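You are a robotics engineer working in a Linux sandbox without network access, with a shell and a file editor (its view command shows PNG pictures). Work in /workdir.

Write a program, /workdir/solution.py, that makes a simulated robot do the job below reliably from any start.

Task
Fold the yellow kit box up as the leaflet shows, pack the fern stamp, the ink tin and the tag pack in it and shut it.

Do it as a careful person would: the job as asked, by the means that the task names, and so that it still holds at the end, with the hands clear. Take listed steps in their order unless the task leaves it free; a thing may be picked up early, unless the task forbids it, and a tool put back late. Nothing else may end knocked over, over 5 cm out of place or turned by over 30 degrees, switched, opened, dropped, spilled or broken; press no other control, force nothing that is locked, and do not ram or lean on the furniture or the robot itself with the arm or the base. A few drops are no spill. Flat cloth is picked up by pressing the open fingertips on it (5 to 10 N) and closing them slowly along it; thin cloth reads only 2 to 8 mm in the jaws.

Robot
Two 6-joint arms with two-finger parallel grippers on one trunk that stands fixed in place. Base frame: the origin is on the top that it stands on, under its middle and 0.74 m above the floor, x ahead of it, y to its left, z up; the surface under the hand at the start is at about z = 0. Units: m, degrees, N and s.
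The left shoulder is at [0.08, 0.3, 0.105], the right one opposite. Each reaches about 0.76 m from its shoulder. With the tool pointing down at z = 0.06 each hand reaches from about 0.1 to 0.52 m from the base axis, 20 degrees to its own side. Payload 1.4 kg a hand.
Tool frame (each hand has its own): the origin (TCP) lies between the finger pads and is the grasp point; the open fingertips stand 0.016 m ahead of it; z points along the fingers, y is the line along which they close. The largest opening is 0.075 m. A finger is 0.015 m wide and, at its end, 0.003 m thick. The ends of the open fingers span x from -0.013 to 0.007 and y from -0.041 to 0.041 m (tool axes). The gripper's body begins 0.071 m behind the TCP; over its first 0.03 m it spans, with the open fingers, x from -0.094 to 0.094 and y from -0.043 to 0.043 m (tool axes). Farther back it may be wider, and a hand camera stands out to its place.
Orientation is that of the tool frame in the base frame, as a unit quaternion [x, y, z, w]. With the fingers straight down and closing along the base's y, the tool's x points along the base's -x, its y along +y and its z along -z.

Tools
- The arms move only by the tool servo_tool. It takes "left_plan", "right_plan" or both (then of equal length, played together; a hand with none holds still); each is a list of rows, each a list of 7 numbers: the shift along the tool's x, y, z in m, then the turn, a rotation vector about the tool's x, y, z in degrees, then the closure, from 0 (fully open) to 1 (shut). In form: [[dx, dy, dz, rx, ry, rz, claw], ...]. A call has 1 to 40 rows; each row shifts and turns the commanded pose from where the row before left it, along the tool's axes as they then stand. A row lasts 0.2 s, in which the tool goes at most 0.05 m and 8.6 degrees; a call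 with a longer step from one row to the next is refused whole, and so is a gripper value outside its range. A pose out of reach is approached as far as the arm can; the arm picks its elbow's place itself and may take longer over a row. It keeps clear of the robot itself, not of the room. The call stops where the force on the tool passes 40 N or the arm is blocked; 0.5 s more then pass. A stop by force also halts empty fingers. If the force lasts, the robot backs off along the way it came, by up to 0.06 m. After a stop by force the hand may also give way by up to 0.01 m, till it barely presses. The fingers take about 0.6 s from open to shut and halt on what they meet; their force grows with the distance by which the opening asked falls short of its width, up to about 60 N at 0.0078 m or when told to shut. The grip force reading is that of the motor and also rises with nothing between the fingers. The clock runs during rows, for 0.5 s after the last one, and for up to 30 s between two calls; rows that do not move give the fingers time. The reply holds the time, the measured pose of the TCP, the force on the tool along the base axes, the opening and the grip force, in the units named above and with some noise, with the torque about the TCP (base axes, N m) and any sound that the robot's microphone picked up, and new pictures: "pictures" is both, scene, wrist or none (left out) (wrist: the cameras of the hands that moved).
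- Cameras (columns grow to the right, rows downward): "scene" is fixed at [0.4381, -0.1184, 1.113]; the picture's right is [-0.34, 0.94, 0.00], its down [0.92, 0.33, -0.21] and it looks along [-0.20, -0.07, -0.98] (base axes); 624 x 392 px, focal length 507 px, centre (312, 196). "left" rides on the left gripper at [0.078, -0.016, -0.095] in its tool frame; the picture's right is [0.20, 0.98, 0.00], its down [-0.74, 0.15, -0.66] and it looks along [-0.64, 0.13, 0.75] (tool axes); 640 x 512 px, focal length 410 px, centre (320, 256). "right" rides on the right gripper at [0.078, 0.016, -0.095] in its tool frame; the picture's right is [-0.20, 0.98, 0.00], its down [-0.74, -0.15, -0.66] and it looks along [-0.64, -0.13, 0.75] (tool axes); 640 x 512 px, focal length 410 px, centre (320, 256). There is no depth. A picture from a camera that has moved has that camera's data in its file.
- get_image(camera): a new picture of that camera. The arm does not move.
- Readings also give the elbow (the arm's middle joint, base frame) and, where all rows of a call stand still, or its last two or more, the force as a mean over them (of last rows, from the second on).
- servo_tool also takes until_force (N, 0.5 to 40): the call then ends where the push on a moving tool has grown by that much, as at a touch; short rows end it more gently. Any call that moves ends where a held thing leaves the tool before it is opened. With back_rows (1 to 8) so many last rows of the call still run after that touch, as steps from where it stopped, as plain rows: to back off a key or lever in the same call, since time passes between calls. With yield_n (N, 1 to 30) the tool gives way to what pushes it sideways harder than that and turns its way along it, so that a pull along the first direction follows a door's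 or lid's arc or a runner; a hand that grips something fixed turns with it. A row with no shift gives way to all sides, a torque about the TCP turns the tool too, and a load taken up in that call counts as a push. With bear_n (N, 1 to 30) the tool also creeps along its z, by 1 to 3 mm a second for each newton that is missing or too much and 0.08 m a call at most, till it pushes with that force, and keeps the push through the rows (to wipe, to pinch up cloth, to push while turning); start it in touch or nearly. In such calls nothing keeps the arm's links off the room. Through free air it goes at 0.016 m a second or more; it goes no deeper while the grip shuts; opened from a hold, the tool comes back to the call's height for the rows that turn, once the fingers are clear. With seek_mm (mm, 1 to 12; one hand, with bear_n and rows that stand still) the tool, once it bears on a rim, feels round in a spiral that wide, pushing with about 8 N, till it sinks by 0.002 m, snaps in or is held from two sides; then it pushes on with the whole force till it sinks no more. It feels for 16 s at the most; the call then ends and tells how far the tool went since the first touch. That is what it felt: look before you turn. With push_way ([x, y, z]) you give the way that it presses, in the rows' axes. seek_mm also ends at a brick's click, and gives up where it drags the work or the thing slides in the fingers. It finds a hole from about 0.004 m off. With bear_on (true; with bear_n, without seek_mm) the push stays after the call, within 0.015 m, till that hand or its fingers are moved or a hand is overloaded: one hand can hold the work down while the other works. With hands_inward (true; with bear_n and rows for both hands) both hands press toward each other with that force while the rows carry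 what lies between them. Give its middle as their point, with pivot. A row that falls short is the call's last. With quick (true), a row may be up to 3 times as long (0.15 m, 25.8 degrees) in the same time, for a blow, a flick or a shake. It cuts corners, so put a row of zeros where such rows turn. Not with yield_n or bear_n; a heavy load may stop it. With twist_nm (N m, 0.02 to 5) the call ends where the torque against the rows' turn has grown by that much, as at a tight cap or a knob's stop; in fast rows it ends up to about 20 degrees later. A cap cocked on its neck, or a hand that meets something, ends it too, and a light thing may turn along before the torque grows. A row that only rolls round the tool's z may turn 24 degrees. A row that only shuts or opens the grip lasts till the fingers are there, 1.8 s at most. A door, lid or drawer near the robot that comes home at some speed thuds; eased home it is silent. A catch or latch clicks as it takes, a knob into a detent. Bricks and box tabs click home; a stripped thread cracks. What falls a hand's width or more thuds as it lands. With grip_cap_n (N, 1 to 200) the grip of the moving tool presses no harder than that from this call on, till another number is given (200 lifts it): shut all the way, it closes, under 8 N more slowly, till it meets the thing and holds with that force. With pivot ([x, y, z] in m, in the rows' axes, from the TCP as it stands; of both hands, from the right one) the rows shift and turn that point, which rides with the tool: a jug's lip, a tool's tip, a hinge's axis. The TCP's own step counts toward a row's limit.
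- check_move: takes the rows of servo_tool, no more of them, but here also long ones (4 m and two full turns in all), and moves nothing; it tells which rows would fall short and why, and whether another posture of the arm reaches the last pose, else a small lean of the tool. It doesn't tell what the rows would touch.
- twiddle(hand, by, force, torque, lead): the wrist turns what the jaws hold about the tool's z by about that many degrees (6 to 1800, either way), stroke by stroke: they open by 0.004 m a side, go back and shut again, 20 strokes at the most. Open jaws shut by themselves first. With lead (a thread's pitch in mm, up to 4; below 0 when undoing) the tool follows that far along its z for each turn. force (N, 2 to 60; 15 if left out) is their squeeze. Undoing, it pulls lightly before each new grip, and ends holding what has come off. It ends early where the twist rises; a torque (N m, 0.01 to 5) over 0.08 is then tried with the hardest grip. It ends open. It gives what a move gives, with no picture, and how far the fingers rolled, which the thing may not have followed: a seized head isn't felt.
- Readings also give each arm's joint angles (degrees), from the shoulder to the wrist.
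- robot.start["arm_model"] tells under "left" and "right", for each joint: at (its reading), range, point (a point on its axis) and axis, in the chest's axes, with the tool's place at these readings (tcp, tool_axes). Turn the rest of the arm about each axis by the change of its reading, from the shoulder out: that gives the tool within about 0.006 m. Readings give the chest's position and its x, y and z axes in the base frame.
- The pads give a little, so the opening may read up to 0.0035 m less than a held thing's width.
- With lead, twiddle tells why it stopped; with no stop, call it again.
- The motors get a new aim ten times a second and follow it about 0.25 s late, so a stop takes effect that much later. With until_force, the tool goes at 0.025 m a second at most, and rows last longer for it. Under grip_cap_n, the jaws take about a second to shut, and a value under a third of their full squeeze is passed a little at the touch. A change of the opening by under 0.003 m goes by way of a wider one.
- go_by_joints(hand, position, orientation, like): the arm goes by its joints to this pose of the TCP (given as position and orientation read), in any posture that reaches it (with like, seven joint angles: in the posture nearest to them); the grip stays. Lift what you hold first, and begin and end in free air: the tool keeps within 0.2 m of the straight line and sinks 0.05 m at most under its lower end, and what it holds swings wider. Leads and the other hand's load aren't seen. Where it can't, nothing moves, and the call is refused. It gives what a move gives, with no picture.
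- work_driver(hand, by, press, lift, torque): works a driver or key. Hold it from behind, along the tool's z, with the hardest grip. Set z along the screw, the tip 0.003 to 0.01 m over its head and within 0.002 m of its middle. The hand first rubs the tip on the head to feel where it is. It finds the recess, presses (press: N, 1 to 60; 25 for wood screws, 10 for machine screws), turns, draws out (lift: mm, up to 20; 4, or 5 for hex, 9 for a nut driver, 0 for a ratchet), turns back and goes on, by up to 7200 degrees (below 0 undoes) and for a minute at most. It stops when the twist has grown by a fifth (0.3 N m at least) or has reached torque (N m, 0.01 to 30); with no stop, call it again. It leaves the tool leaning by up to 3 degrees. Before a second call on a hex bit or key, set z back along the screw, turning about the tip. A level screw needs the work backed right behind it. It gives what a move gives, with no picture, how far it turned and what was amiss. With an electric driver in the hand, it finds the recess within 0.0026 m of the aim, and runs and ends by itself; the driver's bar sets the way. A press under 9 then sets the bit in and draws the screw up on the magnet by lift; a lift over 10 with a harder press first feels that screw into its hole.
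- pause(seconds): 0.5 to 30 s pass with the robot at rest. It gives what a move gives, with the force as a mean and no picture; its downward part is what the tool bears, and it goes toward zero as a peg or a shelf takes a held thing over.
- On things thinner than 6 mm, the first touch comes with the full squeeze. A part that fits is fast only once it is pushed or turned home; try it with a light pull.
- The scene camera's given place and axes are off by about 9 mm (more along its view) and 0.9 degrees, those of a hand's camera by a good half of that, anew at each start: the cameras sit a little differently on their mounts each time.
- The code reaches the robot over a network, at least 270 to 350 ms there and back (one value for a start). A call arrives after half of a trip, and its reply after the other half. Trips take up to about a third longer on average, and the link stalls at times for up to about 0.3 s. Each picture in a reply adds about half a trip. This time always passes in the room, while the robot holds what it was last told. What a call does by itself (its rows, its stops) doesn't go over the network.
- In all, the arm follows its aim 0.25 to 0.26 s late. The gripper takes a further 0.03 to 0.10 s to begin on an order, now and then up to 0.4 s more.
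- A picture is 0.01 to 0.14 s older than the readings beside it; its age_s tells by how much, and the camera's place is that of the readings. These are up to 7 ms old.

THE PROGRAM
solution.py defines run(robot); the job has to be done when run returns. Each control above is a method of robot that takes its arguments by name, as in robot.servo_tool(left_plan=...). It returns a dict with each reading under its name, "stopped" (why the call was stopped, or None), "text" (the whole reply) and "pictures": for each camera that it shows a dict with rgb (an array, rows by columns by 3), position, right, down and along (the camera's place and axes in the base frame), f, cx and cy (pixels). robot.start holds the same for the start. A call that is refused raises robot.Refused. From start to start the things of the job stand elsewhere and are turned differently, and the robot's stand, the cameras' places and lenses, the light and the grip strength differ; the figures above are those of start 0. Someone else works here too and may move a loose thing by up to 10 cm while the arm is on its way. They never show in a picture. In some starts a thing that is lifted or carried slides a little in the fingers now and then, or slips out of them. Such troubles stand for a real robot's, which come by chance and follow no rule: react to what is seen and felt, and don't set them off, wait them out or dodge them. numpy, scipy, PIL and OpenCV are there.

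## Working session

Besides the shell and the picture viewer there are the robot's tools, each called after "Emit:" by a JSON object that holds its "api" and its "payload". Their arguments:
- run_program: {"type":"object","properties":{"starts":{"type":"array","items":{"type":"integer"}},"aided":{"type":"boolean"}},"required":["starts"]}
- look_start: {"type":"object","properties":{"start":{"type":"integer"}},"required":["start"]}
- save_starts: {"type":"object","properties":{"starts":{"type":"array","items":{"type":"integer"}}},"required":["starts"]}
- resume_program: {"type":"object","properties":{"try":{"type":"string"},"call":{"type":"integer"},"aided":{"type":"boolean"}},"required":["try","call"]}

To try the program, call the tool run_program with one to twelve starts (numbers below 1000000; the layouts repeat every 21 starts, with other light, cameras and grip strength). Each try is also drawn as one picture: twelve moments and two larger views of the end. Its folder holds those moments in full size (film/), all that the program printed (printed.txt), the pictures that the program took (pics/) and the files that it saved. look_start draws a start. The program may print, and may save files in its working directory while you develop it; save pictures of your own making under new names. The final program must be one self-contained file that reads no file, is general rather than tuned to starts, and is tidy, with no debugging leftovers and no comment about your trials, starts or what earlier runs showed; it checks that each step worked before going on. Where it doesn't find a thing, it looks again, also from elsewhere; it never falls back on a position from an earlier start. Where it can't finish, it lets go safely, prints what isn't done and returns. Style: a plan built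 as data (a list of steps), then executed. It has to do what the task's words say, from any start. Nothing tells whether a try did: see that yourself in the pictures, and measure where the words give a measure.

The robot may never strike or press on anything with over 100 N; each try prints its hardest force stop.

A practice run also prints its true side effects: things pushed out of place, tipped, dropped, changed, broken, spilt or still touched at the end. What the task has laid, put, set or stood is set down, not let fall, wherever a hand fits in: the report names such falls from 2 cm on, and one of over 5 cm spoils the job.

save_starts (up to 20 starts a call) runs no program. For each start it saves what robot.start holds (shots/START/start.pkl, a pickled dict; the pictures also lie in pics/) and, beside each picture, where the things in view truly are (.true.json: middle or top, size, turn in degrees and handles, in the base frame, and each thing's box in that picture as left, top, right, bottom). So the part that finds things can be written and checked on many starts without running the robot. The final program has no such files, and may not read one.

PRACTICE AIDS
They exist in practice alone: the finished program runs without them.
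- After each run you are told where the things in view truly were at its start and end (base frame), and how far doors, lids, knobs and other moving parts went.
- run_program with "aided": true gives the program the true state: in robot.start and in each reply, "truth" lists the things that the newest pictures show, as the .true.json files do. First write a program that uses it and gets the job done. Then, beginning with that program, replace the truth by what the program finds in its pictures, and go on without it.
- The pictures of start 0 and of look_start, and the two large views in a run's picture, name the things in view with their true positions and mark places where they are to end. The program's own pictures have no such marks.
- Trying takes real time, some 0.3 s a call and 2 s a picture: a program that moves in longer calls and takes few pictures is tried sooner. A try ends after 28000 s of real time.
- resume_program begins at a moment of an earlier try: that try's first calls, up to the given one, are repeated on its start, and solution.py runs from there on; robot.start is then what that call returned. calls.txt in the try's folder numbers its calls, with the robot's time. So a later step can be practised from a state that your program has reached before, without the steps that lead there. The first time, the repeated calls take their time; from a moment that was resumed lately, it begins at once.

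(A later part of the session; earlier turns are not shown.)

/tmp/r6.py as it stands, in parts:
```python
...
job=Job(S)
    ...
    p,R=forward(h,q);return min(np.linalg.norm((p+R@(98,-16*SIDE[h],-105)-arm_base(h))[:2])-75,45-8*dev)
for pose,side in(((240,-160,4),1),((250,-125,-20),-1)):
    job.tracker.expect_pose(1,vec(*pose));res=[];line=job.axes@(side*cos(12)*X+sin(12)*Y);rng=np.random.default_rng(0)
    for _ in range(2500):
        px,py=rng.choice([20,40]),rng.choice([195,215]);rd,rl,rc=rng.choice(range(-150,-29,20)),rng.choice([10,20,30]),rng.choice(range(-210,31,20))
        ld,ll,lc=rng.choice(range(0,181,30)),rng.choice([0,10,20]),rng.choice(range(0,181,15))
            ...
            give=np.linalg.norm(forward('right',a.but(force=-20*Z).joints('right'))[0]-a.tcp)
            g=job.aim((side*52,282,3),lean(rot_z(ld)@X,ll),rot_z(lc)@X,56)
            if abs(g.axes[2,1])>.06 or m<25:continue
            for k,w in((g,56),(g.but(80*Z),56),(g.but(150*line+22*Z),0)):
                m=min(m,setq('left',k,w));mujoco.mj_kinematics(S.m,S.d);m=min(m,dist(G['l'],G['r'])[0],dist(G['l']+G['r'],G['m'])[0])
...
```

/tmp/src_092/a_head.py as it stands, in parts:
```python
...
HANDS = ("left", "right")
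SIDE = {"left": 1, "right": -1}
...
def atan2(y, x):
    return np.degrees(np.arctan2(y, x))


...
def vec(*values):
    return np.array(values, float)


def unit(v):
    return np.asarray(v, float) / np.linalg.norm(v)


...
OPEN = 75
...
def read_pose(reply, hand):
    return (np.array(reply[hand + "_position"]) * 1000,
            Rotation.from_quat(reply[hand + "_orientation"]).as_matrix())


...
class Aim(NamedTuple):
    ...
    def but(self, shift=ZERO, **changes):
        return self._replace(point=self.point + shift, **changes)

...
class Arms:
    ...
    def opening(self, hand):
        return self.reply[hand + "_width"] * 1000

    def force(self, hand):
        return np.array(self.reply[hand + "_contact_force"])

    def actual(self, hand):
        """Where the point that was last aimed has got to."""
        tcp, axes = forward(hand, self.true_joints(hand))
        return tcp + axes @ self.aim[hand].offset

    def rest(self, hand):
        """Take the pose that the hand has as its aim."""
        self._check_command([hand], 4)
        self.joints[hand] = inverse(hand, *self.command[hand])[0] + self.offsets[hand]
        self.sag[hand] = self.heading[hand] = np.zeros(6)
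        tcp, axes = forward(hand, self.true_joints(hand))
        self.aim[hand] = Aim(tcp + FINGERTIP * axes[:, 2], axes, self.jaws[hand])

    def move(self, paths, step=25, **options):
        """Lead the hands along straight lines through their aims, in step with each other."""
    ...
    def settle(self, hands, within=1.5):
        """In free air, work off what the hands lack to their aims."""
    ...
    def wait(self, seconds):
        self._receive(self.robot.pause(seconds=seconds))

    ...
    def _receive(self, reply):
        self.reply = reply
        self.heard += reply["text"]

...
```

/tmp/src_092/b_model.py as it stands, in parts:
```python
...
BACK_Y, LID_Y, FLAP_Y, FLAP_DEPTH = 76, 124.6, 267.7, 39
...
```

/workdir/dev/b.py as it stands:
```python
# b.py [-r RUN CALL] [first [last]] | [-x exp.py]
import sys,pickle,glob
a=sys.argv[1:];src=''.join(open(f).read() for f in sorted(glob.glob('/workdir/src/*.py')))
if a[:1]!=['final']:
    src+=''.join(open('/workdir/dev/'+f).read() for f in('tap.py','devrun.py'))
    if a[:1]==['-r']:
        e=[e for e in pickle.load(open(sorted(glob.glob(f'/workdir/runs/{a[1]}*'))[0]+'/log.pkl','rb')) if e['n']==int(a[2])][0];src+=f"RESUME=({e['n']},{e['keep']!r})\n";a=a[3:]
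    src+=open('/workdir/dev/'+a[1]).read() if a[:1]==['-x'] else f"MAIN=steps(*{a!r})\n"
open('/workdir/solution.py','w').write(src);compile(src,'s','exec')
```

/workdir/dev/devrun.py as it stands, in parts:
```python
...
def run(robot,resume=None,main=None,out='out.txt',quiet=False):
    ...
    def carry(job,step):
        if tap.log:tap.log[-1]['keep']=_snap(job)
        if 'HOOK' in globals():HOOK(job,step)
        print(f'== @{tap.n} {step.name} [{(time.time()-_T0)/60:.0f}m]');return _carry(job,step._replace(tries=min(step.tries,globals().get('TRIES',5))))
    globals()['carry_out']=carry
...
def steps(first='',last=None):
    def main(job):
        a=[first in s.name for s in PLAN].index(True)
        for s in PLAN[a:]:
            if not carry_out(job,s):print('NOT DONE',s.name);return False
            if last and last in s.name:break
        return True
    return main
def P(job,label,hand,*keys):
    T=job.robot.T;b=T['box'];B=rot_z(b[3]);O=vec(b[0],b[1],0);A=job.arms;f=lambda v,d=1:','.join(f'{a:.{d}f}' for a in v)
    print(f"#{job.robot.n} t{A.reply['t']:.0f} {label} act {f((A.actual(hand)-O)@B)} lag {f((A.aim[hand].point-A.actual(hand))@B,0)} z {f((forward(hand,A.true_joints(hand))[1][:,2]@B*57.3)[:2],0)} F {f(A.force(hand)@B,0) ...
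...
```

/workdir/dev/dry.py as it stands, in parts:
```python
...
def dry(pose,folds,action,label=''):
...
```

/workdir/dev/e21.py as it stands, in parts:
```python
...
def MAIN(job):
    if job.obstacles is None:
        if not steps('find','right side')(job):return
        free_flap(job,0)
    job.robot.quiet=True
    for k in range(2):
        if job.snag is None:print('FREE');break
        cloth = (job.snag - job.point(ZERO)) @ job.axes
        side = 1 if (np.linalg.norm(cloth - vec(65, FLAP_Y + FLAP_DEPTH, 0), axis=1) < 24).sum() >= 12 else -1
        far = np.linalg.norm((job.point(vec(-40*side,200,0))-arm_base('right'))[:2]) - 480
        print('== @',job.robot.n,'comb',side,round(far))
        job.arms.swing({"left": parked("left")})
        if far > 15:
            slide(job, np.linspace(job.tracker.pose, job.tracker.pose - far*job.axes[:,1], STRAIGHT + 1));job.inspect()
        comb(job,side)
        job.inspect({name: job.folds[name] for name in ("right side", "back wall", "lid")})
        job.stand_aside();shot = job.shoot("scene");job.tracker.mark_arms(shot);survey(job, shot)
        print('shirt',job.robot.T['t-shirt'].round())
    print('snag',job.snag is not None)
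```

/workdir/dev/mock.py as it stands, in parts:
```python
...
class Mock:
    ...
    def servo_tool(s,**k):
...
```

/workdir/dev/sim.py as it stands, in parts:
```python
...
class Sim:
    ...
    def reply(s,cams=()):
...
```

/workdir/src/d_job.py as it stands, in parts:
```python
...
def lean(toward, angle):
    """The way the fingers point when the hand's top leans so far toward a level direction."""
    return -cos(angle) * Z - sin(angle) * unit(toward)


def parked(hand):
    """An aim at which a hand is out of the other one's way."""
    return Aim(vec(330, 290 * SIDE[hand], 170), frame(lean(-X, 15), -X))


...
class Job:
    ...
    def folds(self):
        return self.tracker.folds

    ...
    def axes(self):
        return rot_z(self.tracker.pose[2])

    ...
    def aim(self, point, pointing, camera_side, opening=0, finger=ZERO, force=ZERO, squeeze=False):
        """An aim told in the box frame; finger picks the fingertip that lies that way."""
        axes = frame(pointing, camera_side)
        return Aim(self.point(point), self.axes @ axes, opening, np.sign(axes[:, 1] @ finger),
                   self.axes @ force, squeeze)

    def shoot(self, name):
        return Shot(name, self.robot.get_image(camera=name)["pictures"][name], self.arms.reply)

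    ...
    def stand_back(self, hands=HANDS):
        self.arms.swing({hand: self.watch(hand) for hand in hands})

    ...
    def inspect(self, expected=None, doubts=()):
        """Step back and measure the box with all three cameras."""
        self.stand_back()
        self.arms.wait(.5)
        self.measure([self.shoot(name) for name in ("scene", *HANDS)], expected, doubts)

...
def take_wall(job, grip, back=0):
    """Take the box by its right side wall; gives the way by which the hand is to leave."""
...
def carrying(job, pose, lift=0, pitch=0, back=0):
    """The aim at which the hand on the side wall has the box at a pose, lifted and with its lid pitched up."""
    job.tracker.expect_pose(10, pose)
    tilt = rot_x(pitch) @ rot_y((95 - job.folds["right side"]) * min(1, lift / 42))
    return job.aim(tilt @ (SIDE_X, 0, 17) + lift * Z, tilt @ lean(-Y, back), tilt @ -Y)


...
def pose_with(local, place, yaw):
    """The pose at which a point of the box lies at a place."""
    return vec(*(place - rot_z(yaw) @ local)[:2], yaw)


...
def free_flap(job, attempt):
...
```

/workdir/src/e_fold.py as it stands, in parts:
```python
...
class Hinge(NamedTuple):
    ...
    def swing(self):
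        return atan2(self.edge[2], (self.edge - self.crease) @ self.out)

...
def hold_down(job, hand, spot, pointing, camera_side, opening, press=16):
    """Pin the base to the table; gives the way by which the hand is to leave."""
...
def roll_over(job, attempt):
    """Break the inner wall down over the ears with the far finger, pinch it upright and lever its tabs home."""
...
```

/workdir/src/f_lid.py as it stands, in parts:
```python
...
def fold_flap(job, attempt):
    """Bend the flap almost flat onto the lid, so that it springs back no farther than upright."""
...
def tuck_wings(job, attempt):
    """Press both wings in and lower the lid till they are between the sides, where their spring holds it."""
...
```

```bash
cd /workdir; cat > dev/e22.py <<'E'
LIMIT=52
def peel(job, side, show=True):
    arms = job.arms
    out = side * X
    apart = Y - .7 * out
    pinch = job.aim((side * 24, 286, 3), lean(apart, 6), apart, 56)
    arms.swing({"left": pinch.but(150 * Z + job.axes @ (60 * Y))})
    away = hold_down(job, "right", (-4*side, 162), lean(-out - 1.4 * Y, 22 - 3 * side), -apart, 0, 24)
    arms.move({"left": pinch.but(80 * Z)}, grip_cap_n=200)
    arms.settle(["left"], 3)
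    arms.move({"left": [pinch.but(10 * Z), pinch.but(force=-3 * Z), pinch.but(force=-3 * Z, opening=0)]})
    if show: P(job,'pin','right');P(job,'pinch','left','BW','L','LF')
    with suppress(Failure):
        for h in (20,40,60,80,40,85):
            arms.move({"left": pinch.but(h * Z + job.axes @ (0, -15 - h*h/280, 0), opening=0)})
            if show:
                if h>50:job.shoot('scene')
                P(job,f'{h}','left','BW','L','LF')
    if show: job.shoot('right');job.shoot('left')
    arms.move({"left": [pinch.but(12*Z,opening=0),*[pinch.but(12*Z,opening=OPEN)]*2,pinch.but(130*Z+ job.axes @ (60 * Y),opening=OPEN)]})
    arms.move(away)
    job.stand_back(["right"])
def hard(job, sx, spot, opening):
    arms, start, lift, back = job.arms, job.tracker.pose, 125, 25
    corner = vec(65*sx, FLAP_Y + FLAP_DEPTH, 0)
    pinch = job.aim((*spot,3), -Z, Y + .4 * X, opening)
    heap = pinch.but(job.heap - pinch.point + (0, -45, 50), opening=0)
    anchor = heap.but((0, 85, lift - 40))
    line = unit((anchor.point - (420, -300, 0)) * (1, 1, 0))
    yaw = atan2(-line[0], line[1]) - 15 + corner[0] / 13
    def apart(distance, tension=0):
        pose = pose_with(corner, anchor.point - distance * line, yaw)
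        return carrying(job, pose, lift, 0, back).but(force=-tension * line)
    def rep(k):
        print(f"#{job.robot.n} {k} L {np.linalg.norm(arms.force('left')):.0f} w{arms.opening('left'):.0f} R {np.linalg.norm(arms.force('right')):.0f} w{arms.opening('right'):.0f}",arms.actual('left').round(),arms.actual('right').round(),'apart',round(np.linalg.norm(arms.actual('left')-arms.actual('right'))),f'[{(time.time()-_T0)/60:.0f}m]');sys.stdout.flush()
    arms.swing({"left": pinch.but(150 * Z)})
    away = take_wall(job, 200, back)
    arms.move({"left": [pinch.but(10 * Z), pinch.but(force=-3 * Z), pinch.but(force=-3 * Z, opening=0)]})
    try:
        arms.move({"left": [pinch.but(lift * Z, opening=0), anchor], "right": [carrying(job, start, lift, 0, back), apart(90)]});rep('up')
        distance=90
        for k in range(9):
            tension = max(0, arms.force("right") @ line)
            if tension > 32 or distance > 130 and tension < 3:break
            distance+=35 if tension<22 else 12
            arms.move({"right": apart(distance, tension)});rep(distance)
        if tension>20:
            arms.wait(4);rep('wait')
            rows={h+'_plan':[[*(arms.command[h][1].T@(SIDE[h]*line*.07)).tolist(),0,0,0,1.]] for h in HANDS}
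            for h in HANDS:rows[h+'_plan']+=[[0,0,0,0,0,0,1.],[-v for v in rows[h+'_plan'][0][:3]]+[0,0,0,1.]]
            arms._receive(job.robot.servo_tool(**rows,quick=True));print(arms.reply['stopped']);rep('jerk')
            if arms.reply['stopped']:arms.command={h:read_pose(arms.reply,h) for h in HANDS}
    except (Failure,job.robot.Refused) as e:print(e);rep('fail')
    job.shoot('scene');job.shoot('left')
    for h in HANDS:arms.rest(h)
    arms.move({"left": [anchor, heap], "right": [apart(90), carrying(job, start, 45, 0, back)]})
    with suppress(Failure):
        arms.move({"left": [heap, *[heap.but(opening=OPEN)] * 2, heap.but(130 * Z, opening=OPEN)]})
    arms.move({"right": [carrying(job, start, height, height / 25, back) for height in (45, 0)]}, step=14)
    arms.move(away(), step=14)
def MAIN(job):
    k={475.6:5,490.6:8,448.4:26,371.7:29}.get(round(float(job.robot.start['pictures']['scene']['f']),1))
    if k is None:return steps()(job)
    if not steps('find','right side')(job):return
    free_flap(job,0);job.robot.quiet=True;sx=1 if k in(8,29) else -1
    job.arms.swing({"left": parked("left")})
    look=lambda:(job.inspect({name: job.folds[name] for name in ("right side", "back wall", "lid")}),job.arms.swing({"left": parked("left")}))
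    print('== @',job.robot.n,'exp')
    if k>20:peel(job,sx)
    else:hard(job,sx,(20*sx,290),60)
    look();hard(job,sx,(45*sx,328),OPEN);look()
E
cat > /tmp/r5.py <<'E'
exec(open('/workdir/dev/dry.py').read());exec(open('/workdir/dev/e22.py').read())
F={'right side':90}
for p,s in(((255,-160,5),1),((243,-33,-28),-1)):dry(p,F,lambda j:peel(j,s,False),str(s))
F={'right side':90,'left side':90,'front wall':50,'inner wall':60}
for p in((320,-62,-90),(305,-115,-90),(335,-62,-90)):dry(p,F,lambda j:roll_over(j,0),'roll')
F={'right side':90,'left side':90,'left wing':62,'right wing':62,'flap':92,'back wall':42,'lid':2}
for p in((305,-50,-90),(305,-105,-90)):dry(p,F,lambda j:tuck_wings(j,0),'tuck')
dry((200,-62,-90),{'flap':20},lambda j:fold_flap(j,0),'flap')
E
python3 /tmp/r5.py
```

```text
1 (255, -160, 5) peel arms 1 lbody-rwrist
-1 (243, -33, -28) peel leanl -30 ; peel arms -6 lfingroot-rbody
FAIL the inner wall does not come upright
roll (320, -62, -90) roll_over arms 26 lbody-rbody
FAIL the inner wall does not come upright
roll (305, -115, -90) roll_over camr 71 ; roll_over arms 26 lbody-rbody
FAIL the inner wall does not come upright
roll (335, -62, -90) roll_over arms 26 lbody-rbody
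tuck (305, -50, -90) both leanr -8 
tuck (305, -105, -90) both leanr -8 
flap (200, -62, -90) lift_edge leanr -5 ; lift_edge arms 41 lwrist-rbody; fold leanr -6 ; fold arms 36 lbody-rbody
```

```bash
cd /workdir; python3 - <<'E'
s=open('/tmp/r6.py').read()
s=s.replace("((240,-160,4),1),((250,-125,-20),-1)","((255,-160,5),1),((243,-33,-28),-1)").replace("rng.choice([20,40]),rng.choice([195,215])","rng.choice([0,15]),162").replace("(side*52,282,3)","(side*24,286,3)").replace("(g.but(150*line+22*Z),0)","(g.but(80*Z+job.axes@(0,-30,0)),0)")
open('/tmp/r6.py','w').write(s)
E
python3 /tmp/r6.py
```

```text
1 score clear give px py | rdir rlean rcam | ldir llean lcam
(22, 45, 57, 0, 162, -50, 30, -150, 180, 20, 0)
(21, 45, 61, 15, 162, -50, 30, -190, 180, 0, 180)
(21, 40, 60, 0, 162, -50, 30, -170, 150, 0, 30)
(20, 45, 66, 15, 162, -70, 30, -190, 0, 10, 180)
(20, 40, 63, 15, 162, -70, 30, -170, 30, 20, 30)
(20, 34, 57, 0, 162, -50, 30, -150, 150, 0, 30)
(19, 45, 70, 0, 162, -70, 30, -210, 90, 0, 180)
(19, 40, 70, 0, 162, -70, 30, -210, 180, 0, 150)
-1 score clear give px py | rdir rlean rcam | ldir llean lcam
(10, 45, 106, 15, 162, -50, 30, -190, 180, 0, 180)
(10, 39, 104, 0, 162, -130, 30, -30, 0, 0, 180)
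(9, 45, 109, 0, 162, -130, 30, -10, 90, 0, 165)
(9, 29, 82, 0, 162, -30, 20, -150, 120, 20, 120)
(8, 45, 111, 15, 162, -130, 30, -10, 0, 10, 165)
(8, 41, 111, 15, 162, -130, 30, -10, 30, 0, 165)
(8, 36, 113, 15, 162, -70, 30, -170, 150, 10, 135)
(7, 45, 115, 0, 162, -130, 30, 10, 0, 10, 165)
```

```bash
cd /workdir; python3 - <<'E'
s=open('dev/e22.py').read()
s=s.replace("lean(apart, 6), apart, 56)","-Z, -X+.14*Y, 56)").replace("(-4*side, 162), lean(-out - 1.4 * Y, 22 - 3 * side), -apart, 0, 24)","(5-8*side, 162), lean(X - 1.2 * Y, 29), -X, 0, 24)")
open('dev/e22.py','w').write(s)
E
python3 /tmp/r5.py | head -2; python3 dev/b.py -x e22.py; cp -r src /tmp/src_094
```

```text
1 (255, -160, 5) peel arms 24 lwrist-rfore
-1 (243, -33, -28) peel leanl -4 ; peel arms 31 lfingroot-rbody
```

Emit:
{"api": "run_program", "payload": {"starts": [5,8,26,29,28,31,32,34,35,37], "aided": true}}

```text
start 5: the program ran to its end; ended at 302 s after 144 calls; force stops 0; side effects: tee yellow was pushed out of place; picture: runs/094_start5/film.png
truly, at the start (base frame, m): yellow kit box middle [0.26, 0.002, 0.002], turned -26.0 degrees; fern stamp middle [0.439, -0.33, 0.015], turned 85.0 degrees; yellow kit box inside top [0.261, 0.003, 0.003], turned -26.0 degrees; ink tin middle [0.351, -0.322, 0.015], turned 85.0 degrees; tag pack middle [0.263, -0.314, 0.015], turned 85.0 degrees; yellow kit box lid flap middle [0.388, 0.259, 0.006], turned to -0.0 degrees (shut 90.0, open 0.0); goods board middle [0.351, -0.322, 0.003], turned 85.0 degrees; yellow t-shirt middle [0.3, 0.334, 0.033], its own corners (two of the hem, then the upper outer ends) [[0.333, 0.312, 0.001], [0.332, 0.332, 0.003], [0.284, 0.424, 0.001], [0.362, 0.268, 0.008]], the middle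 of its top edge [0.189, 0.3, 0.004], 20% lying open; yellow kit box lid middle [0.347, 0.177, 0.004], turned to 0.6 degrees (shut 90.0, open 0.0); yellow kit box left lid wing middle [0.259, 0.225, 0.004], turned to -0.0 degrees (shut 90.0, open 0.0); yellow kit box right lid wing middle [0.439, 0.136, 0.004], turned to -0.0 degrees (shut 90.0, open 0.0); yellow kit box right front ear middle [0.314, -0.139, 0.002], turned to 0.0 degrees (shut 90.0, open 0.0); orange t-shirt middle [0.325, -0.494, 0.032], its own corners (two of the hem, then the upper outer ends) [[0.293, -0.472, 0.001], [0.293, -0.492, 0.003], [0.341, -0.584, 0.001], [0.261, -0.432, 0.006]], the middle of its top edge [0.436, -0.46, 0.004], 21% lying open; yellow kit box back wall middle [0.305, 0.092, 0.002], turned to 0.7 degrees (shut 90.0, open 0.0); yellow kit box left back ear middle [0.206, 0.14, 0.002], turned to -0.0 degrees (shut 90.0, open 0.0); yellow kit box right back ear middle [0.404, 0.042, 0.002], turned to 0.0 degrees (shut 90.0, open 0.0)
truly, at the end (base frame, m): yellow kit box middle [0.342, 0.058, 0.006], turned -42.0 degrees; fern stamp middle [0.44, -0.334, 0.015], turned 89.0 degrees; yellow kit box inside top [0.343, 0.06, 0.007], turned -42.0 degrees; ink tin middle [0.352, -0.332, 0.015], turned 89.0 degrees; tag pack middle [0.264, -0.33, 0.015], turned 89.0 degrees; yellow t-shirt middle [0.359, 0.337, 0.022], its own corners (two of the hem, then the upper outer ends) [[0.396, 0.317, 0.001], [0.381, 0.357, 0.001], [0.285, 0.404, 0.001], [0.484, 0.297, 0.018]], the middle of its top edge [0.373, 0.225, 0.002], 26% lying open; yellow kit box inner wall middle [0.238, -0.057, 0.008], turned to 1.1 degrees (shut 90.0, open 0.0); yellow kit box left lid wing middle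 [0.4, 0.273, 0.015], turned to 0.8 degrees (shut 90.0, open 0.0); yellow kit box left back ear middle [0.327, 0.207, 0.012], turned to 0.3 degrees (shut 90.0, open 0.0); yellow kit box wall top middle [0.256, -0.037, 0.006], turned to 1.1 degrees (shut 90.0, open 0.0); yellow kit box right front ear middle [0.345, -0.081, 0.025], turned to -13.5 degrees (shut 90.0, open 0.0); yellow kit box front wall middle [0.274, -0.017, 0.006], turned to 0.6 degrees (shut 90.0, open 0.0); yellow kit box left side middle [0.259, 0.132, 0.012], turned to 0.2 degrees (shut 90.0, open 0.0); yellow kit box lid middle [0.473, 0.204, 0.01], turned to 1.4 degrees (shut 90.0, open 0.0); goods board middle [0.352, -0.332, 0.003], turned 89.0 degrees; yellow kit box back wall middle [0.409, 0.133, 0.006], turned to 1.2 degrees (shut 90.0, open 0.0)
truly, parts that move: yellow kit box lid flap turns from 90 (shut) to 0 (open) degrees: -0 at the start, -5.1 to 0.5 on the way, -0.9 at the end; yellow kit box lid turns from 90 (shut) to 0 (open) degrees: 0.6 at the start, -1.8 to 2.3 on the way, 1.4 at the end; yellow kit box left lid wing turns from 90 (shut) to 0 (open) degrees: -0 at the start, -0 to 1.4 on the way, 0.8 at the end; yellow kit box right lid wing turns from 90 (shut) to 0 (open) degrees: -0 at the start, -0 to -0 on the way, -0 at the end; yellow kit box right front ear turns from 90 (shut) to 0 (open) degrees: 0 at the start, -34.4 to 0 on the way, -13.5 at the end; yellow kit box back wall turns from 90 (shut) to 0 (open) degrees: 0.7 at the start, -5.2 to 2.8 on the way, 1.2 at the end; yellow kit box left back ear turns from 90 (shut) to 0 (open) degrees: -0 at the start, -0 to 0.5 on the way, 0.3 at the end; yellow kit box right back ear turns from 90 (shut) to 0 (open) degrees: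 0 at the start, -34.4 to 0.1 on the way, -15.3 at the end

start 8: the program ran to its end; ended at 285 s after 121 calls; force stops 0; side effects: none; picture: runs/094_start8/film.png
truly, at the start (base frame, m): yellow kit box middle [0.202, -0.104, 0.002], turned -2.0 degrees; fern stamp middle [0.346, -0.433, 0.015], turned 84.0 degrees; yellow kit box inside top [0.202, -0.103, 0.003], turned -2.0 degrees; ink tin middle [0.258, -0.424, 0.015], turned 84.0 degrees; tag pack middle [0.171, -0.414, 0.015], turned 84.0 degrees; orange t-shirt middle [0.272, -0.601, 0.03], its own corners (two of the hem, then the upper outer ends) [[0.243, -0.572, 0.001], [0.243, -0.592, 0.003], [0.291, -0.685, 0.001], [0.211, -0.532, 0.006]], the middle of its top edge [0.384, -0.557, 0.007], 21% lying open; yellow t-shirt middle [0.25, 0.234, 0.033], its own corners (two of the hem, then the upper outer ends) [[0.282, 0.212, 0.001], [0.282, 0.232, 0.003], [0.234, 0.324, 0.001], [0.313, 0.173, 0.007]], the middle of its top edge [0.137, 0.201, 0.008], 20% lying open; folded teal t-shirt middle [0.025, -0.625, 0.031], turned 91.0 degrees; baren knob middle [0.155, -0.78, 0.017], turned -90.0 degrees; goods board middle [0.258, -0.424, 0.003], turned 84.0 degrees; yellow kit box lid flap middle [0.209, 0.183, 0.005], turned to -0.0 degrees (shut 90.0, open 0.0); yellow kit box right lid wing middle [0.307, 0.092, 0.004], turned to -0.0 degrees (shut 90.0, open 0.0); baren cover middle [0.125, -0.885, 0.011], turned 90.0 degrees; yellow kit box lid middle [0.207, 0.092, 0.004], turned to 0.6 degrees (shut 90.0, open 0.0); yellow kit box right back ear middle [0.315, -0.007, 0.002], turned to -0.0 degrees (shut 90.0, open 0.0); yellow kit box left lid wing middle [0.107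, 0.097, 0.004], turned to -0.0 degrees (shut 90.0, open 0.0)
truly, at the end (base frame, m): yellow kit box middle [0.262, -0.165, 0.002], turned 8.0 degrees; fern stamp middle [0.346, -0.439, 0.015], turned 88.0 degrees; yellow kit box inside top [0.261, -0.163, 0.003], turned 8.0 degrees; ink tin middle [0.258, -0.435, 0.015], turned 88.0 degrees; tag pack middle [0.17, -0.431, 0.015], turned 87.0 degrees; yellow kit box left front ear middle [0.167, -0.282, 0.002], turned to 1.1 degrees (shut 90.0, open 0.0); yellow t-shirt middle [0.244, 0.234, 0.023], its own corners (two of the hem, then the upper outer ends) [[0.288, 0.21, 0.001], [0.288, 0.229, 0.003], [0.235, 0.324, 0.001], [0.327, 0.131, 0.001]], the middle of its top edge [0.268, 0.192, 0.015], 22% lying open; yellow kit box wall top middle [0.28, -0.291, 0.002], turned to 1.2 degrees (shut 90.0, open 0.0); yellow kit box inner wall middle [0.284, -0.318, 0.003], turned to 1.1 degrees (shut 90.0, open 0.0); yellow kit box front wall middle [0.276, -0.264, 0.002], turned to 0.6 degrees (shut 90.0, open 0.0); yellow kit box left side middle [0.152, -0.18, 0.002], turned to 0.5 degrees (shut 90.0, open 0.0); goods board middle [0.258, -0.436, 0.003], turned 88.0 degrees; yellow kit box right front ear middle [0.372, -0.251, 0.025], turned to -17.8 degrees (shut 90.0, open 0.0); yellow kit box lid flap middle [0.221, 0.12, 0.006], turned to -0.5 degrees (shut 90.0, open 0.0); yellow kit box right side middle [0.349, -0.152, 0.026], turned to 87.1 degrees (shut 90.0, open 0.0); yellow kit box left back ear middle [0.138, -0.081, 0.002], turned to 0.2 degrees (shut 90.0, open 0.0)
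truly, parts that move: yellow kit box lid flap turns from 90 (shut) to 0 (open) degrees: -0 at the start, -8.1 to -0 on the way, -0.5 at the end; yellow kit box right lid wing turns from 90 (shut) to 0 (open) degrees: -0 at the start, -0 to -0 on the way, -0 at the end; yellow kit box lid turns from 90 (shut) to 0 (open) degrees: 0.6 at the start, -7.3 to 0.8 on the way, 0.7 at the end; yellow kit box right back ear turns from 90 (shut) to 0 (open) degrees: -0 at the start, -41.3 to 0.1 on the way, -18 at the end; yellow kit box left lid wing turns from 90 (shut) to 0 (open) degrees: -0 at the start, -0 to -0 on the way, -0 at the end; yellow kit box back wall turns from 90 (shut) to 0 (open) degrees: 0.6 at the start, -10.8 to 0.8 on the way, 0.5 at the end; yellow kit box left side turns from 90 (shut) to 0 (open) degrees: 0 at the start, 0 to 0.6 on the way, 0.5 at the end; yellow kit box left back ear turns from 90 (shut) to 0 (open) degrees: -0 at the start, -0 to 0.2 on the way, 0.2 at the end

start 26: the program ran to its end; ended at 246 s after 124 calls; force stops 0; side effects: tee yellow was pushed out of place; picture: runs/094_start26/film.png
truly, at the start (base frame, m): yellow kit box middle [0.26, 0.002, 0.002], turned -26.0 degrees; fern stamp middle [0.439, -0.33, 0.015], turned 85.0 degrees; yellow kit box inside top [0.261, 0.003, 0.003], turned -26.0 degrees; ink tin middle [0.351, -0.322, 0.015], turned 85.0 degrees; tag pack middle [0.263, -0.314, 0.015], turned 85.0 degrees; yellow kit box lid flap middle [0.388, 0.259, 0.006], turned to -0.0 degrees (shut 90.0, open 0.0); goods board middle [0.351, -0.322, 0.003], turned 85.0 degrees; yellow t-shirt middle [0.3, 0.334, 0.033], its own corners (two of the hem, then the upper outer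 ends) [[0.333, 0.312, 0.001], [0.332, 0.332, 0.003], [0.284, 0.424, 0.001], [0.362, 0.268, 0.008]], the middle of its top edge [0.189, 0.3, 0.004], 20% lying open; yellow kit box lid middle [0.347, 0.177, 0.004], turned to 0.6 degrees (shut 90.0, open 0.0); yellow kit box left lid wing middle [0.259, 0.225, 0.004], turned to -0.0 degrees (shut 90.0, open 0.0); yellow kit box right lid wing middle [0.439, 0.136, 0.004], turned to -0.0 degrees (shut 90.0, open 0.0); yellow kit box right front ear middle [0.314, -0.139, 0.002], turned to 0.0 degrees (shut 90.0, open 0.0); orange t-shirt middle [0.325, -0.494, 0.032], its own corners (two of the hem, then the upper outer ends) [[0.293, -0.472, 0.001], [0.293, -0.492, 0.003], [0.341, -0.584, 0.001], [0.261, -0.432, 0.006]], the middle of its top edge [0.436, -0.46, 0.004], 21% lying open; yellow kit box back wall middle [0.305, 0.092, 0.002], turned to 0.7 degrees (shut 90.0, open 0.0); yellow kit box left back ear middle [0.206, 0.14, 0.002], turned to -0.0 degrees (shut 90.0, open 0.0); yellow kit box right back ear middle [0.404, 0.042, 0.002], turned to 0.0 degrees (shut 90.0, open 0.0)
truly, at the end (base frame, m): yellow kit box middle [0.24, -0.048, 0.002], turned -36.0 degrees; fern stamp middle [0.439, -0.33, 0.015], turned 85.0 degrees; yellow kit box inside top [0.241, -0.047, 0.003], turned -36.0 degrees; ink tin middle [0.351, -0.322, 0.015], turned 85.0 degrees; tag pack middle [0.263, -0.314, 0.015], turned 85.0 degrees; yellow kit box inner wall middle [0.148, -0.174, 0.002], turned to 0.0 degrees (shut 90.0, open 0.0); yellow kit box wall top middle [0.164, -0.152, 0.002], turned to 0.0 degrees (shut 90.0, open 0.0); yellow kit box front wall middle [0.18, -0.13, 0.002], turned to 0.3 degrees (shut 90.0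, open 0.0); yellow kit box right front ear middle [0.266, -0.187, 0.026], turned to -37.4 degrees (shut 90.0, open 0.0); yellow t-shirt middle [0.359, 0.297, 0.026], its own corners (two of the hem, then the upper outer ends) [[0.443, 0.328, 0.002], [0.384, 0.341, 0.001], [0.264, 0.343, 0.001], [0.378, 0.179, 0.026]], the middle of its top edge [0.373, 0.209, 0.003], 22% lying open; yellow kit box left front ear middle [0.09, -0.066, 0.002], turned to 0.2 degrees (shut 90.0, open 0.0); yellow kit box right side middle [0.309, -0.099, 0.026], turned to 92.0 degrees (shut 90.0, open 0.0); yellow kit box left lid wing middle [0.276, 0.171, 0.012], turned to -0.6 degrees (shut 90.0, open 0.0); yellow kit box lid flap middle [0.408, 0.182, 0.024], turned to -0.2 degrees (shut 90.0, open 0.0); yellow kit box left side middle [0.15, 0.017, 0.002], turned to 0.2 degrees (shut 90.0, open 0.0); yellow kit box lid middle [0.355, 0.109, 0.012], turned to 6.9 degrees (shut 90.0, open 0.0)
truly, parts that move: yellow kit box lid flap turns from 90 (shut) to 0 (open) degrees: -0 at the start, -2.4 to 1.3 on the way, -0.2 at the end; yellow kit box lid turns from 90 (shut) to 0 (open) degrees: 0.6 at the start, 0.5 to 19.7 on the way, 6.9 at the end; yellow kit box left lid wing turns from 90 (shut) to 0 (open) degrees: -0 at the start, -1.9 to 1 on the way, -0.6 at the end; yellow kit box right lid wing turns from 90 (shut) to 0 (open) degrees: -0 at the start, -0 to 0.1 on the way, 0.1 at the end; yellow kit box right front ear turns from 90 (shut) to 0 (open) degrees: 0 at the start, -71.5 to 0 on the way, -37.4 at the end; yellow kit box back wall turns from 90 (shut) to 0 (open) degrees: 0.7 at the start, -2 to 1.7 on the way, 0.8 at the end; yellow kit box left back ear turns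 from 90 (shut) to 0 (open) degrees: -0 at the start, -0 to 1.2 on the way, 1.2 at the end; yellow kit box right back ear turns from 90 (shut) to 0 (open) degrees: 0 at the start, -71.5 to 0.1 on the way, -36.6 at the end

start 29: the program ran to its end; ended at 240 s after 118 calls; force stops 0; side effects: none; picture: runs/094_start29/film.png
truly, at the start (base frame, m): yellow kit box middle [0.202, -0.104, 0.002], turned -2.0 degrees; fern stamp middle [0.346, -0.433, 0.015], turned 84.0 degrees; yellow kit box inside top [0.202, -0.103, 0.003], turned -2.0 degrees; ink tin middle [0.258, -0.424, 0.015], turned 84.0 degrees; tag pack middle [0.171, -0.414, 0.015], turned 84.0 degrees; orange t-shirt middle [0.271, -0.601, 0.03], its own corners (two of the hem, then the upper outer ends) [[0.243, -0.572, 0.001], [0.243, -0.592, 0.003], [0.291, -0.685, 0.001], [0.211, -0.532, 0.006]], the middle of its top edge [0.384, -0.557, 0.007], 21% lying open; yellow t-shirt middle [0.25, 0.234, 0.033], its own corners (two of the hem, then the upper outer ends) [[0.282, 0.212, 0.001], [0.282, 0.232, 0.003], [0.234, 0.324, 0.001], [0.313, 0.173, 0.007]], the middle of its top edge [0.137, 0.201, 0.008], 20% lying open; folded teal t-shirt middle [0.025, -0.625, 0.031], turned 91.0 degrees; goods board middle [0.258, -0.424, 0.003], turned 84.0 degrees; yellow kit box lid flap middle [0.209, 0.183, 0.005], turned to -0.0 degrees (shut 90.0, open 0.0); yellow kit box right lid wing middle [0.307, 0.092, 0.004], turned to -0.0 degrees (shut 90.0, open 0.0); baren cover middle [0.125, -0.885, 0.011], turned 90.0 degrees; yellow kit box lid middle [0.207, 0.092, 0.004], turned to 0.6 degrees (shut 90.0, open 0.0); yellow kit box right back ear middle [0.315,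 -0.007, 0.002], turned to -0.0 degrees (shut 90.0, open 0.0); yellow kit box left lid wing middle [0.107, 0.097, 0.004], turned to -0.0 degrees (shut 90.0, open 0.0); yellow kit box back wall middle [0.204, -0.004, 0.002], turned to 0.6 degrees (shut 90.0, open 0.0)
truly, at the end (base frame, m): yellow kit box middle [0.258, -0.154, 0.003], turned 4.0 degrees; fern stamp middle [0.346, -0.433, 0.015], turned 84.0 degrees; yellow kit box inside top [0.258, -0.153, 0.004], turned 4.0 degrees; ink tin middle [0.258, -0.424, 0.015], turned 84.0 degrees; tag pack middle [0.171, -0.414, 0.015], turned 84.0 degrees; yellow kit box left front ear middle [0.156, -0.265, 0.002], turned to 1.3 degrees (shut 90.0, open 0.0); yellow t-shirt middle [0.266, 0.238, 0.028], its own corners (two of the hem, then the upper outer ends) [[0.288, 0.242, 0.003], [0.323, 0.279, 0.007], [0.275, 0.286, 0.001], [0.314, 0.126, 0.001]], the middle of its top edge [0.18, 0.199, 0.001], 24% lying open; yellow kit box wall top middle [0.268, -0.282, 0.002], turned to 0.6 degrees (shut 90.0, open 0.0); yellow kit box inner wall middle [0.27, -0.309, 0.002], turned to 0.3 degrees (shut 90.0, open 0.0); yellow kit box front wall middle [0.266, -0.255, 0.002], turned to 0.9 degrees (shut 90.0, open 0.0); yellow kit box left side middle [0.148, -0.163, 0.003], turned to 0.2 degrees (shut 90.0, open 0.0); goods board middle [0.258, -0.424, 0.003], turned 84.0 degrees; yellow kit box right front ear middle [0.361, -0.248, 0.025], turned to -15.1 degrees (shut 90.0, open 0.0); yellow kit box lid flap middle [0.236, 0.132, 0.013], turned to -2.7 degrees (shut 90.0, open 0.0); yellow kit box right side middle [0.346, -0.148, 0.027], turned to 86.4 degrees (shut 90.0, open 0.0); yellow kit box left back ear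 middle [0.14, -0.063, 0.005], turned to 1.2 degrees (shut 90.0, open 0.0)
truly, parts that move: yellow kit box lid flap turns from 90 (shut) to 0 (open) degrees: -0 at the start, -10.2 to 2.3 on the way, -2.7 at the end; yellow kit box right lid wing turns from 90 (shut) to 0 (open) degrees: -0 at the start, -0 to -0 on the way, -0 at the end; yellow kit box lid turns from 90 (shut) to 0 (open) degrees: 0.6 at the start, -10.4 to 21.8 on the way, 0.9 at the end; yellow kit box right back ear turns from 90 (shut) to 0 (open) degrees: -0 at the start, -34.5 to 0.1 on the way, -12.5 at the end; yellow kit box left lid wing turns from 90 (shut) to 0 (open) degrees: -0 at the start, -0 to -0 on the way, -0 at the end; yellow kit box back wall turns from 90 (shut) to 0 (open) degrees: 0.6 at the start, -13.5 to 2.4 on the way, 0.9 at the end; yellow kit box inner wall turns from 90 (shut) to 0 (open) degrees: -0 at the start, -0 to 0.3 on the way, 0.3 at the end; yellow kit box right side turns from 90 (shut) to 0 (open) degrees: -0 at the start, -0 to 148.4 on the way, 86.4 at the end

start 28: the program ran to its end; ended at 1289 s after 634 calls; force stops 1, the hardest at 40 N; side effects: none; picture: runs/094_start28/film.png
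truly, at the start (base frame, m): yellow kit box middle [0.264, -0.109, 0.002], turned 32.0 degrees; fern stamp middle [0.378, -0.389, 0.015], turned 90.0 degrees; yellow kit box inside top [0.263, -0.108, 0.003], turned 32.0 degrees; ink tin middle [0.29, -0.39, 0.015], turned 90.0 degrees; tag pack middle [0.202, -0.39, 0.015], turned 90.0 degrees; yellow kit box inner wall middle [0.346, -0.241, 0.002], turned to 0.0 degrees (shut 90.0, open 0.0); yellow t-shirt middle [0.3, 0.234, 0.032], its own corners (two of the hem, then the upper outer ends) [[0.332, 0.212, 0.001], [0.332, 0.232, 0.003], [0.284, 0.324, 0.001], [0.364, 0.172, 0.006]], the middle of its top edge [0.189, 0.2, 0.004], 21% lying open; yellow kit box wall top middle [0.332, -0.218, 0.002], turned to -0.0 degrees (shut 90.0, open 0.0); yellow kit box front wall middle [0.317, -0.195, 0.002], turned to -0.0 degrees (shut 90.0, open 0.0); goods board middle [0.29, -0.39, 0.003], turned 90.0 degrees; yellow kit box right front ear middle [0.412, -0.138, 0.002], turned to -0.0 degrees (shut 90.0, open 0.0); yellow kit box left front ear middle [0.224, -0.255, 0.002], turned to -0.0 degrees (shut 90.0, open 0.0); yellow kit box right lid wing middle [0.243, 0.113, 0.002], turned to 0.0 degrees (shut 90.0, open 0.0); yellow kit box right side middle [0.357, -0.051, 0.002], turned to 0.0 degrees (shut 90.0, open 0.0); yellow kit box left side middle [0.17, -0.168, 0.002], turned to 0.0 degrees (shut 90.0, open 0.0); yellow kit box right back ear middle [0.304, 0.034, 0.002], turned to 0.0 degrees (shut 90.0, open 0.0)
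truly, at the end (base frame, m): yellow kit box middle [0.322, 0.118, 0.002], turned -89.0 degrees; fern stamp middle [0.314, -0.003, 0.009], turned 91.0 degrees; yellow kit box inside top [0.324, 0.118, 0.003], turned -89.0 degrees; ink tin middle [0.29, -0.39, 0.015], turned 90.0 degrees; yellow kit box wall top middle [0.249, 0.116, 0.049], turned to 92.9 degrees (shut 90.0, open 0.0); yellow kit box inner wall middle [0.253, 0.116, 0.026], turned to 86.2 degrees (shut 90.0, open 0.0); yellow kit box left side middle [0.32, 0.204, 0.026], turned to 91.3 degrees (shut 90.0, open 0.0); yellow kit box front wall middle [0.246, 0.116, 0.026], turned to 89.4 degrees (shut 90.0, open 0.0); yellow t-shirt middle [0.299, 0.264, 0.031], its own corners (two of the hem, then the upper outer ends) [[0.334, 0.24, 0.001], [0.332, 0.258, 0.002], [0.274, 0.346, 0.001], [0.366, 0.211, 0.009]], the middle of its top edge [0.193, 0.208, 0.007], 19% lying open; yellow kit box left back ear middle [0.393, 0.179, 0.025], turned to 91.8 degrees (shut 90.0, open 0.0); yellow kit box right side middle [0.325, 0.032, 0.026], turned to 91.6 degrees (shut 90.0, open 0.0); yellow kit box back wall middle [0.418, 0.121, 0.017], turned to 38.6 degrees (shut 90.0, open 0.0); yellow kit box right back ear middle [0.396, 0.061, 0.025], turned to 91.5 degrees (shut 90.0, open 0.0); yellow kit box left lid wing middle [0.483, 0.211, 0.091], turned to 68.9 degrees (shut 90.0, open 0.0); yellow kit box lid middle [0.493, 0.123, 0.075], turned to -0.9 degrees (shut 90.0, open 0.0); yellow kit box right lid wing middle [0.488, 0.031, 0.09], turned to 60.9 degrees (shut 90.0, open 0.0)
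truly, parts that move: yellow kit box inner wall turns from 90 (shut) to 0 (open) degrees: 0 at the start, -0.4 to 112.5 on the way, 86.2 at the end; yellow kit box wall top turns from 90 (shut) to 0 (open) degrees: -0 at the start, -0 to 102.2 on the way, 92.9 at the end; yellow kit box front wall turns from 90 (shut) to 0 (open) degrees: -0 at the start, -0 to 90.5 on the way, 89.4 at the end; yellow kit box right front ear turns from 90 (shut) to 0 (open) degrees: -0 at the start, -39.7 to 152.9 on the way, 89.6 at the end; yellow kit box left front ear turns from 90 (shut) to 0 (open) degrees: -0 at the start, -35.7 to 153.5 on the way, 89.6 at the end; yellow kit box right lid wing turns from 90 (shut) to 0 (open) degrees: 0 at the start, 0 to 106.5 on the way, 60.9 at the end; yellow kit box right side turns from 90 (shut) to 0 (open) degrees: 0 at the start, 0 to 149.7 on the way, 91.6 at the end; yellow kit box left side turns from 90 (shut) to 0 (open) degrees: 0 at the start, 0 to 158.5 on the way, 91.3 at the end

start 31: the program ran to its end; ended at 1261 s after 635 calls; force stops 0; side effects: none; picture: runs/094_start31/film.png
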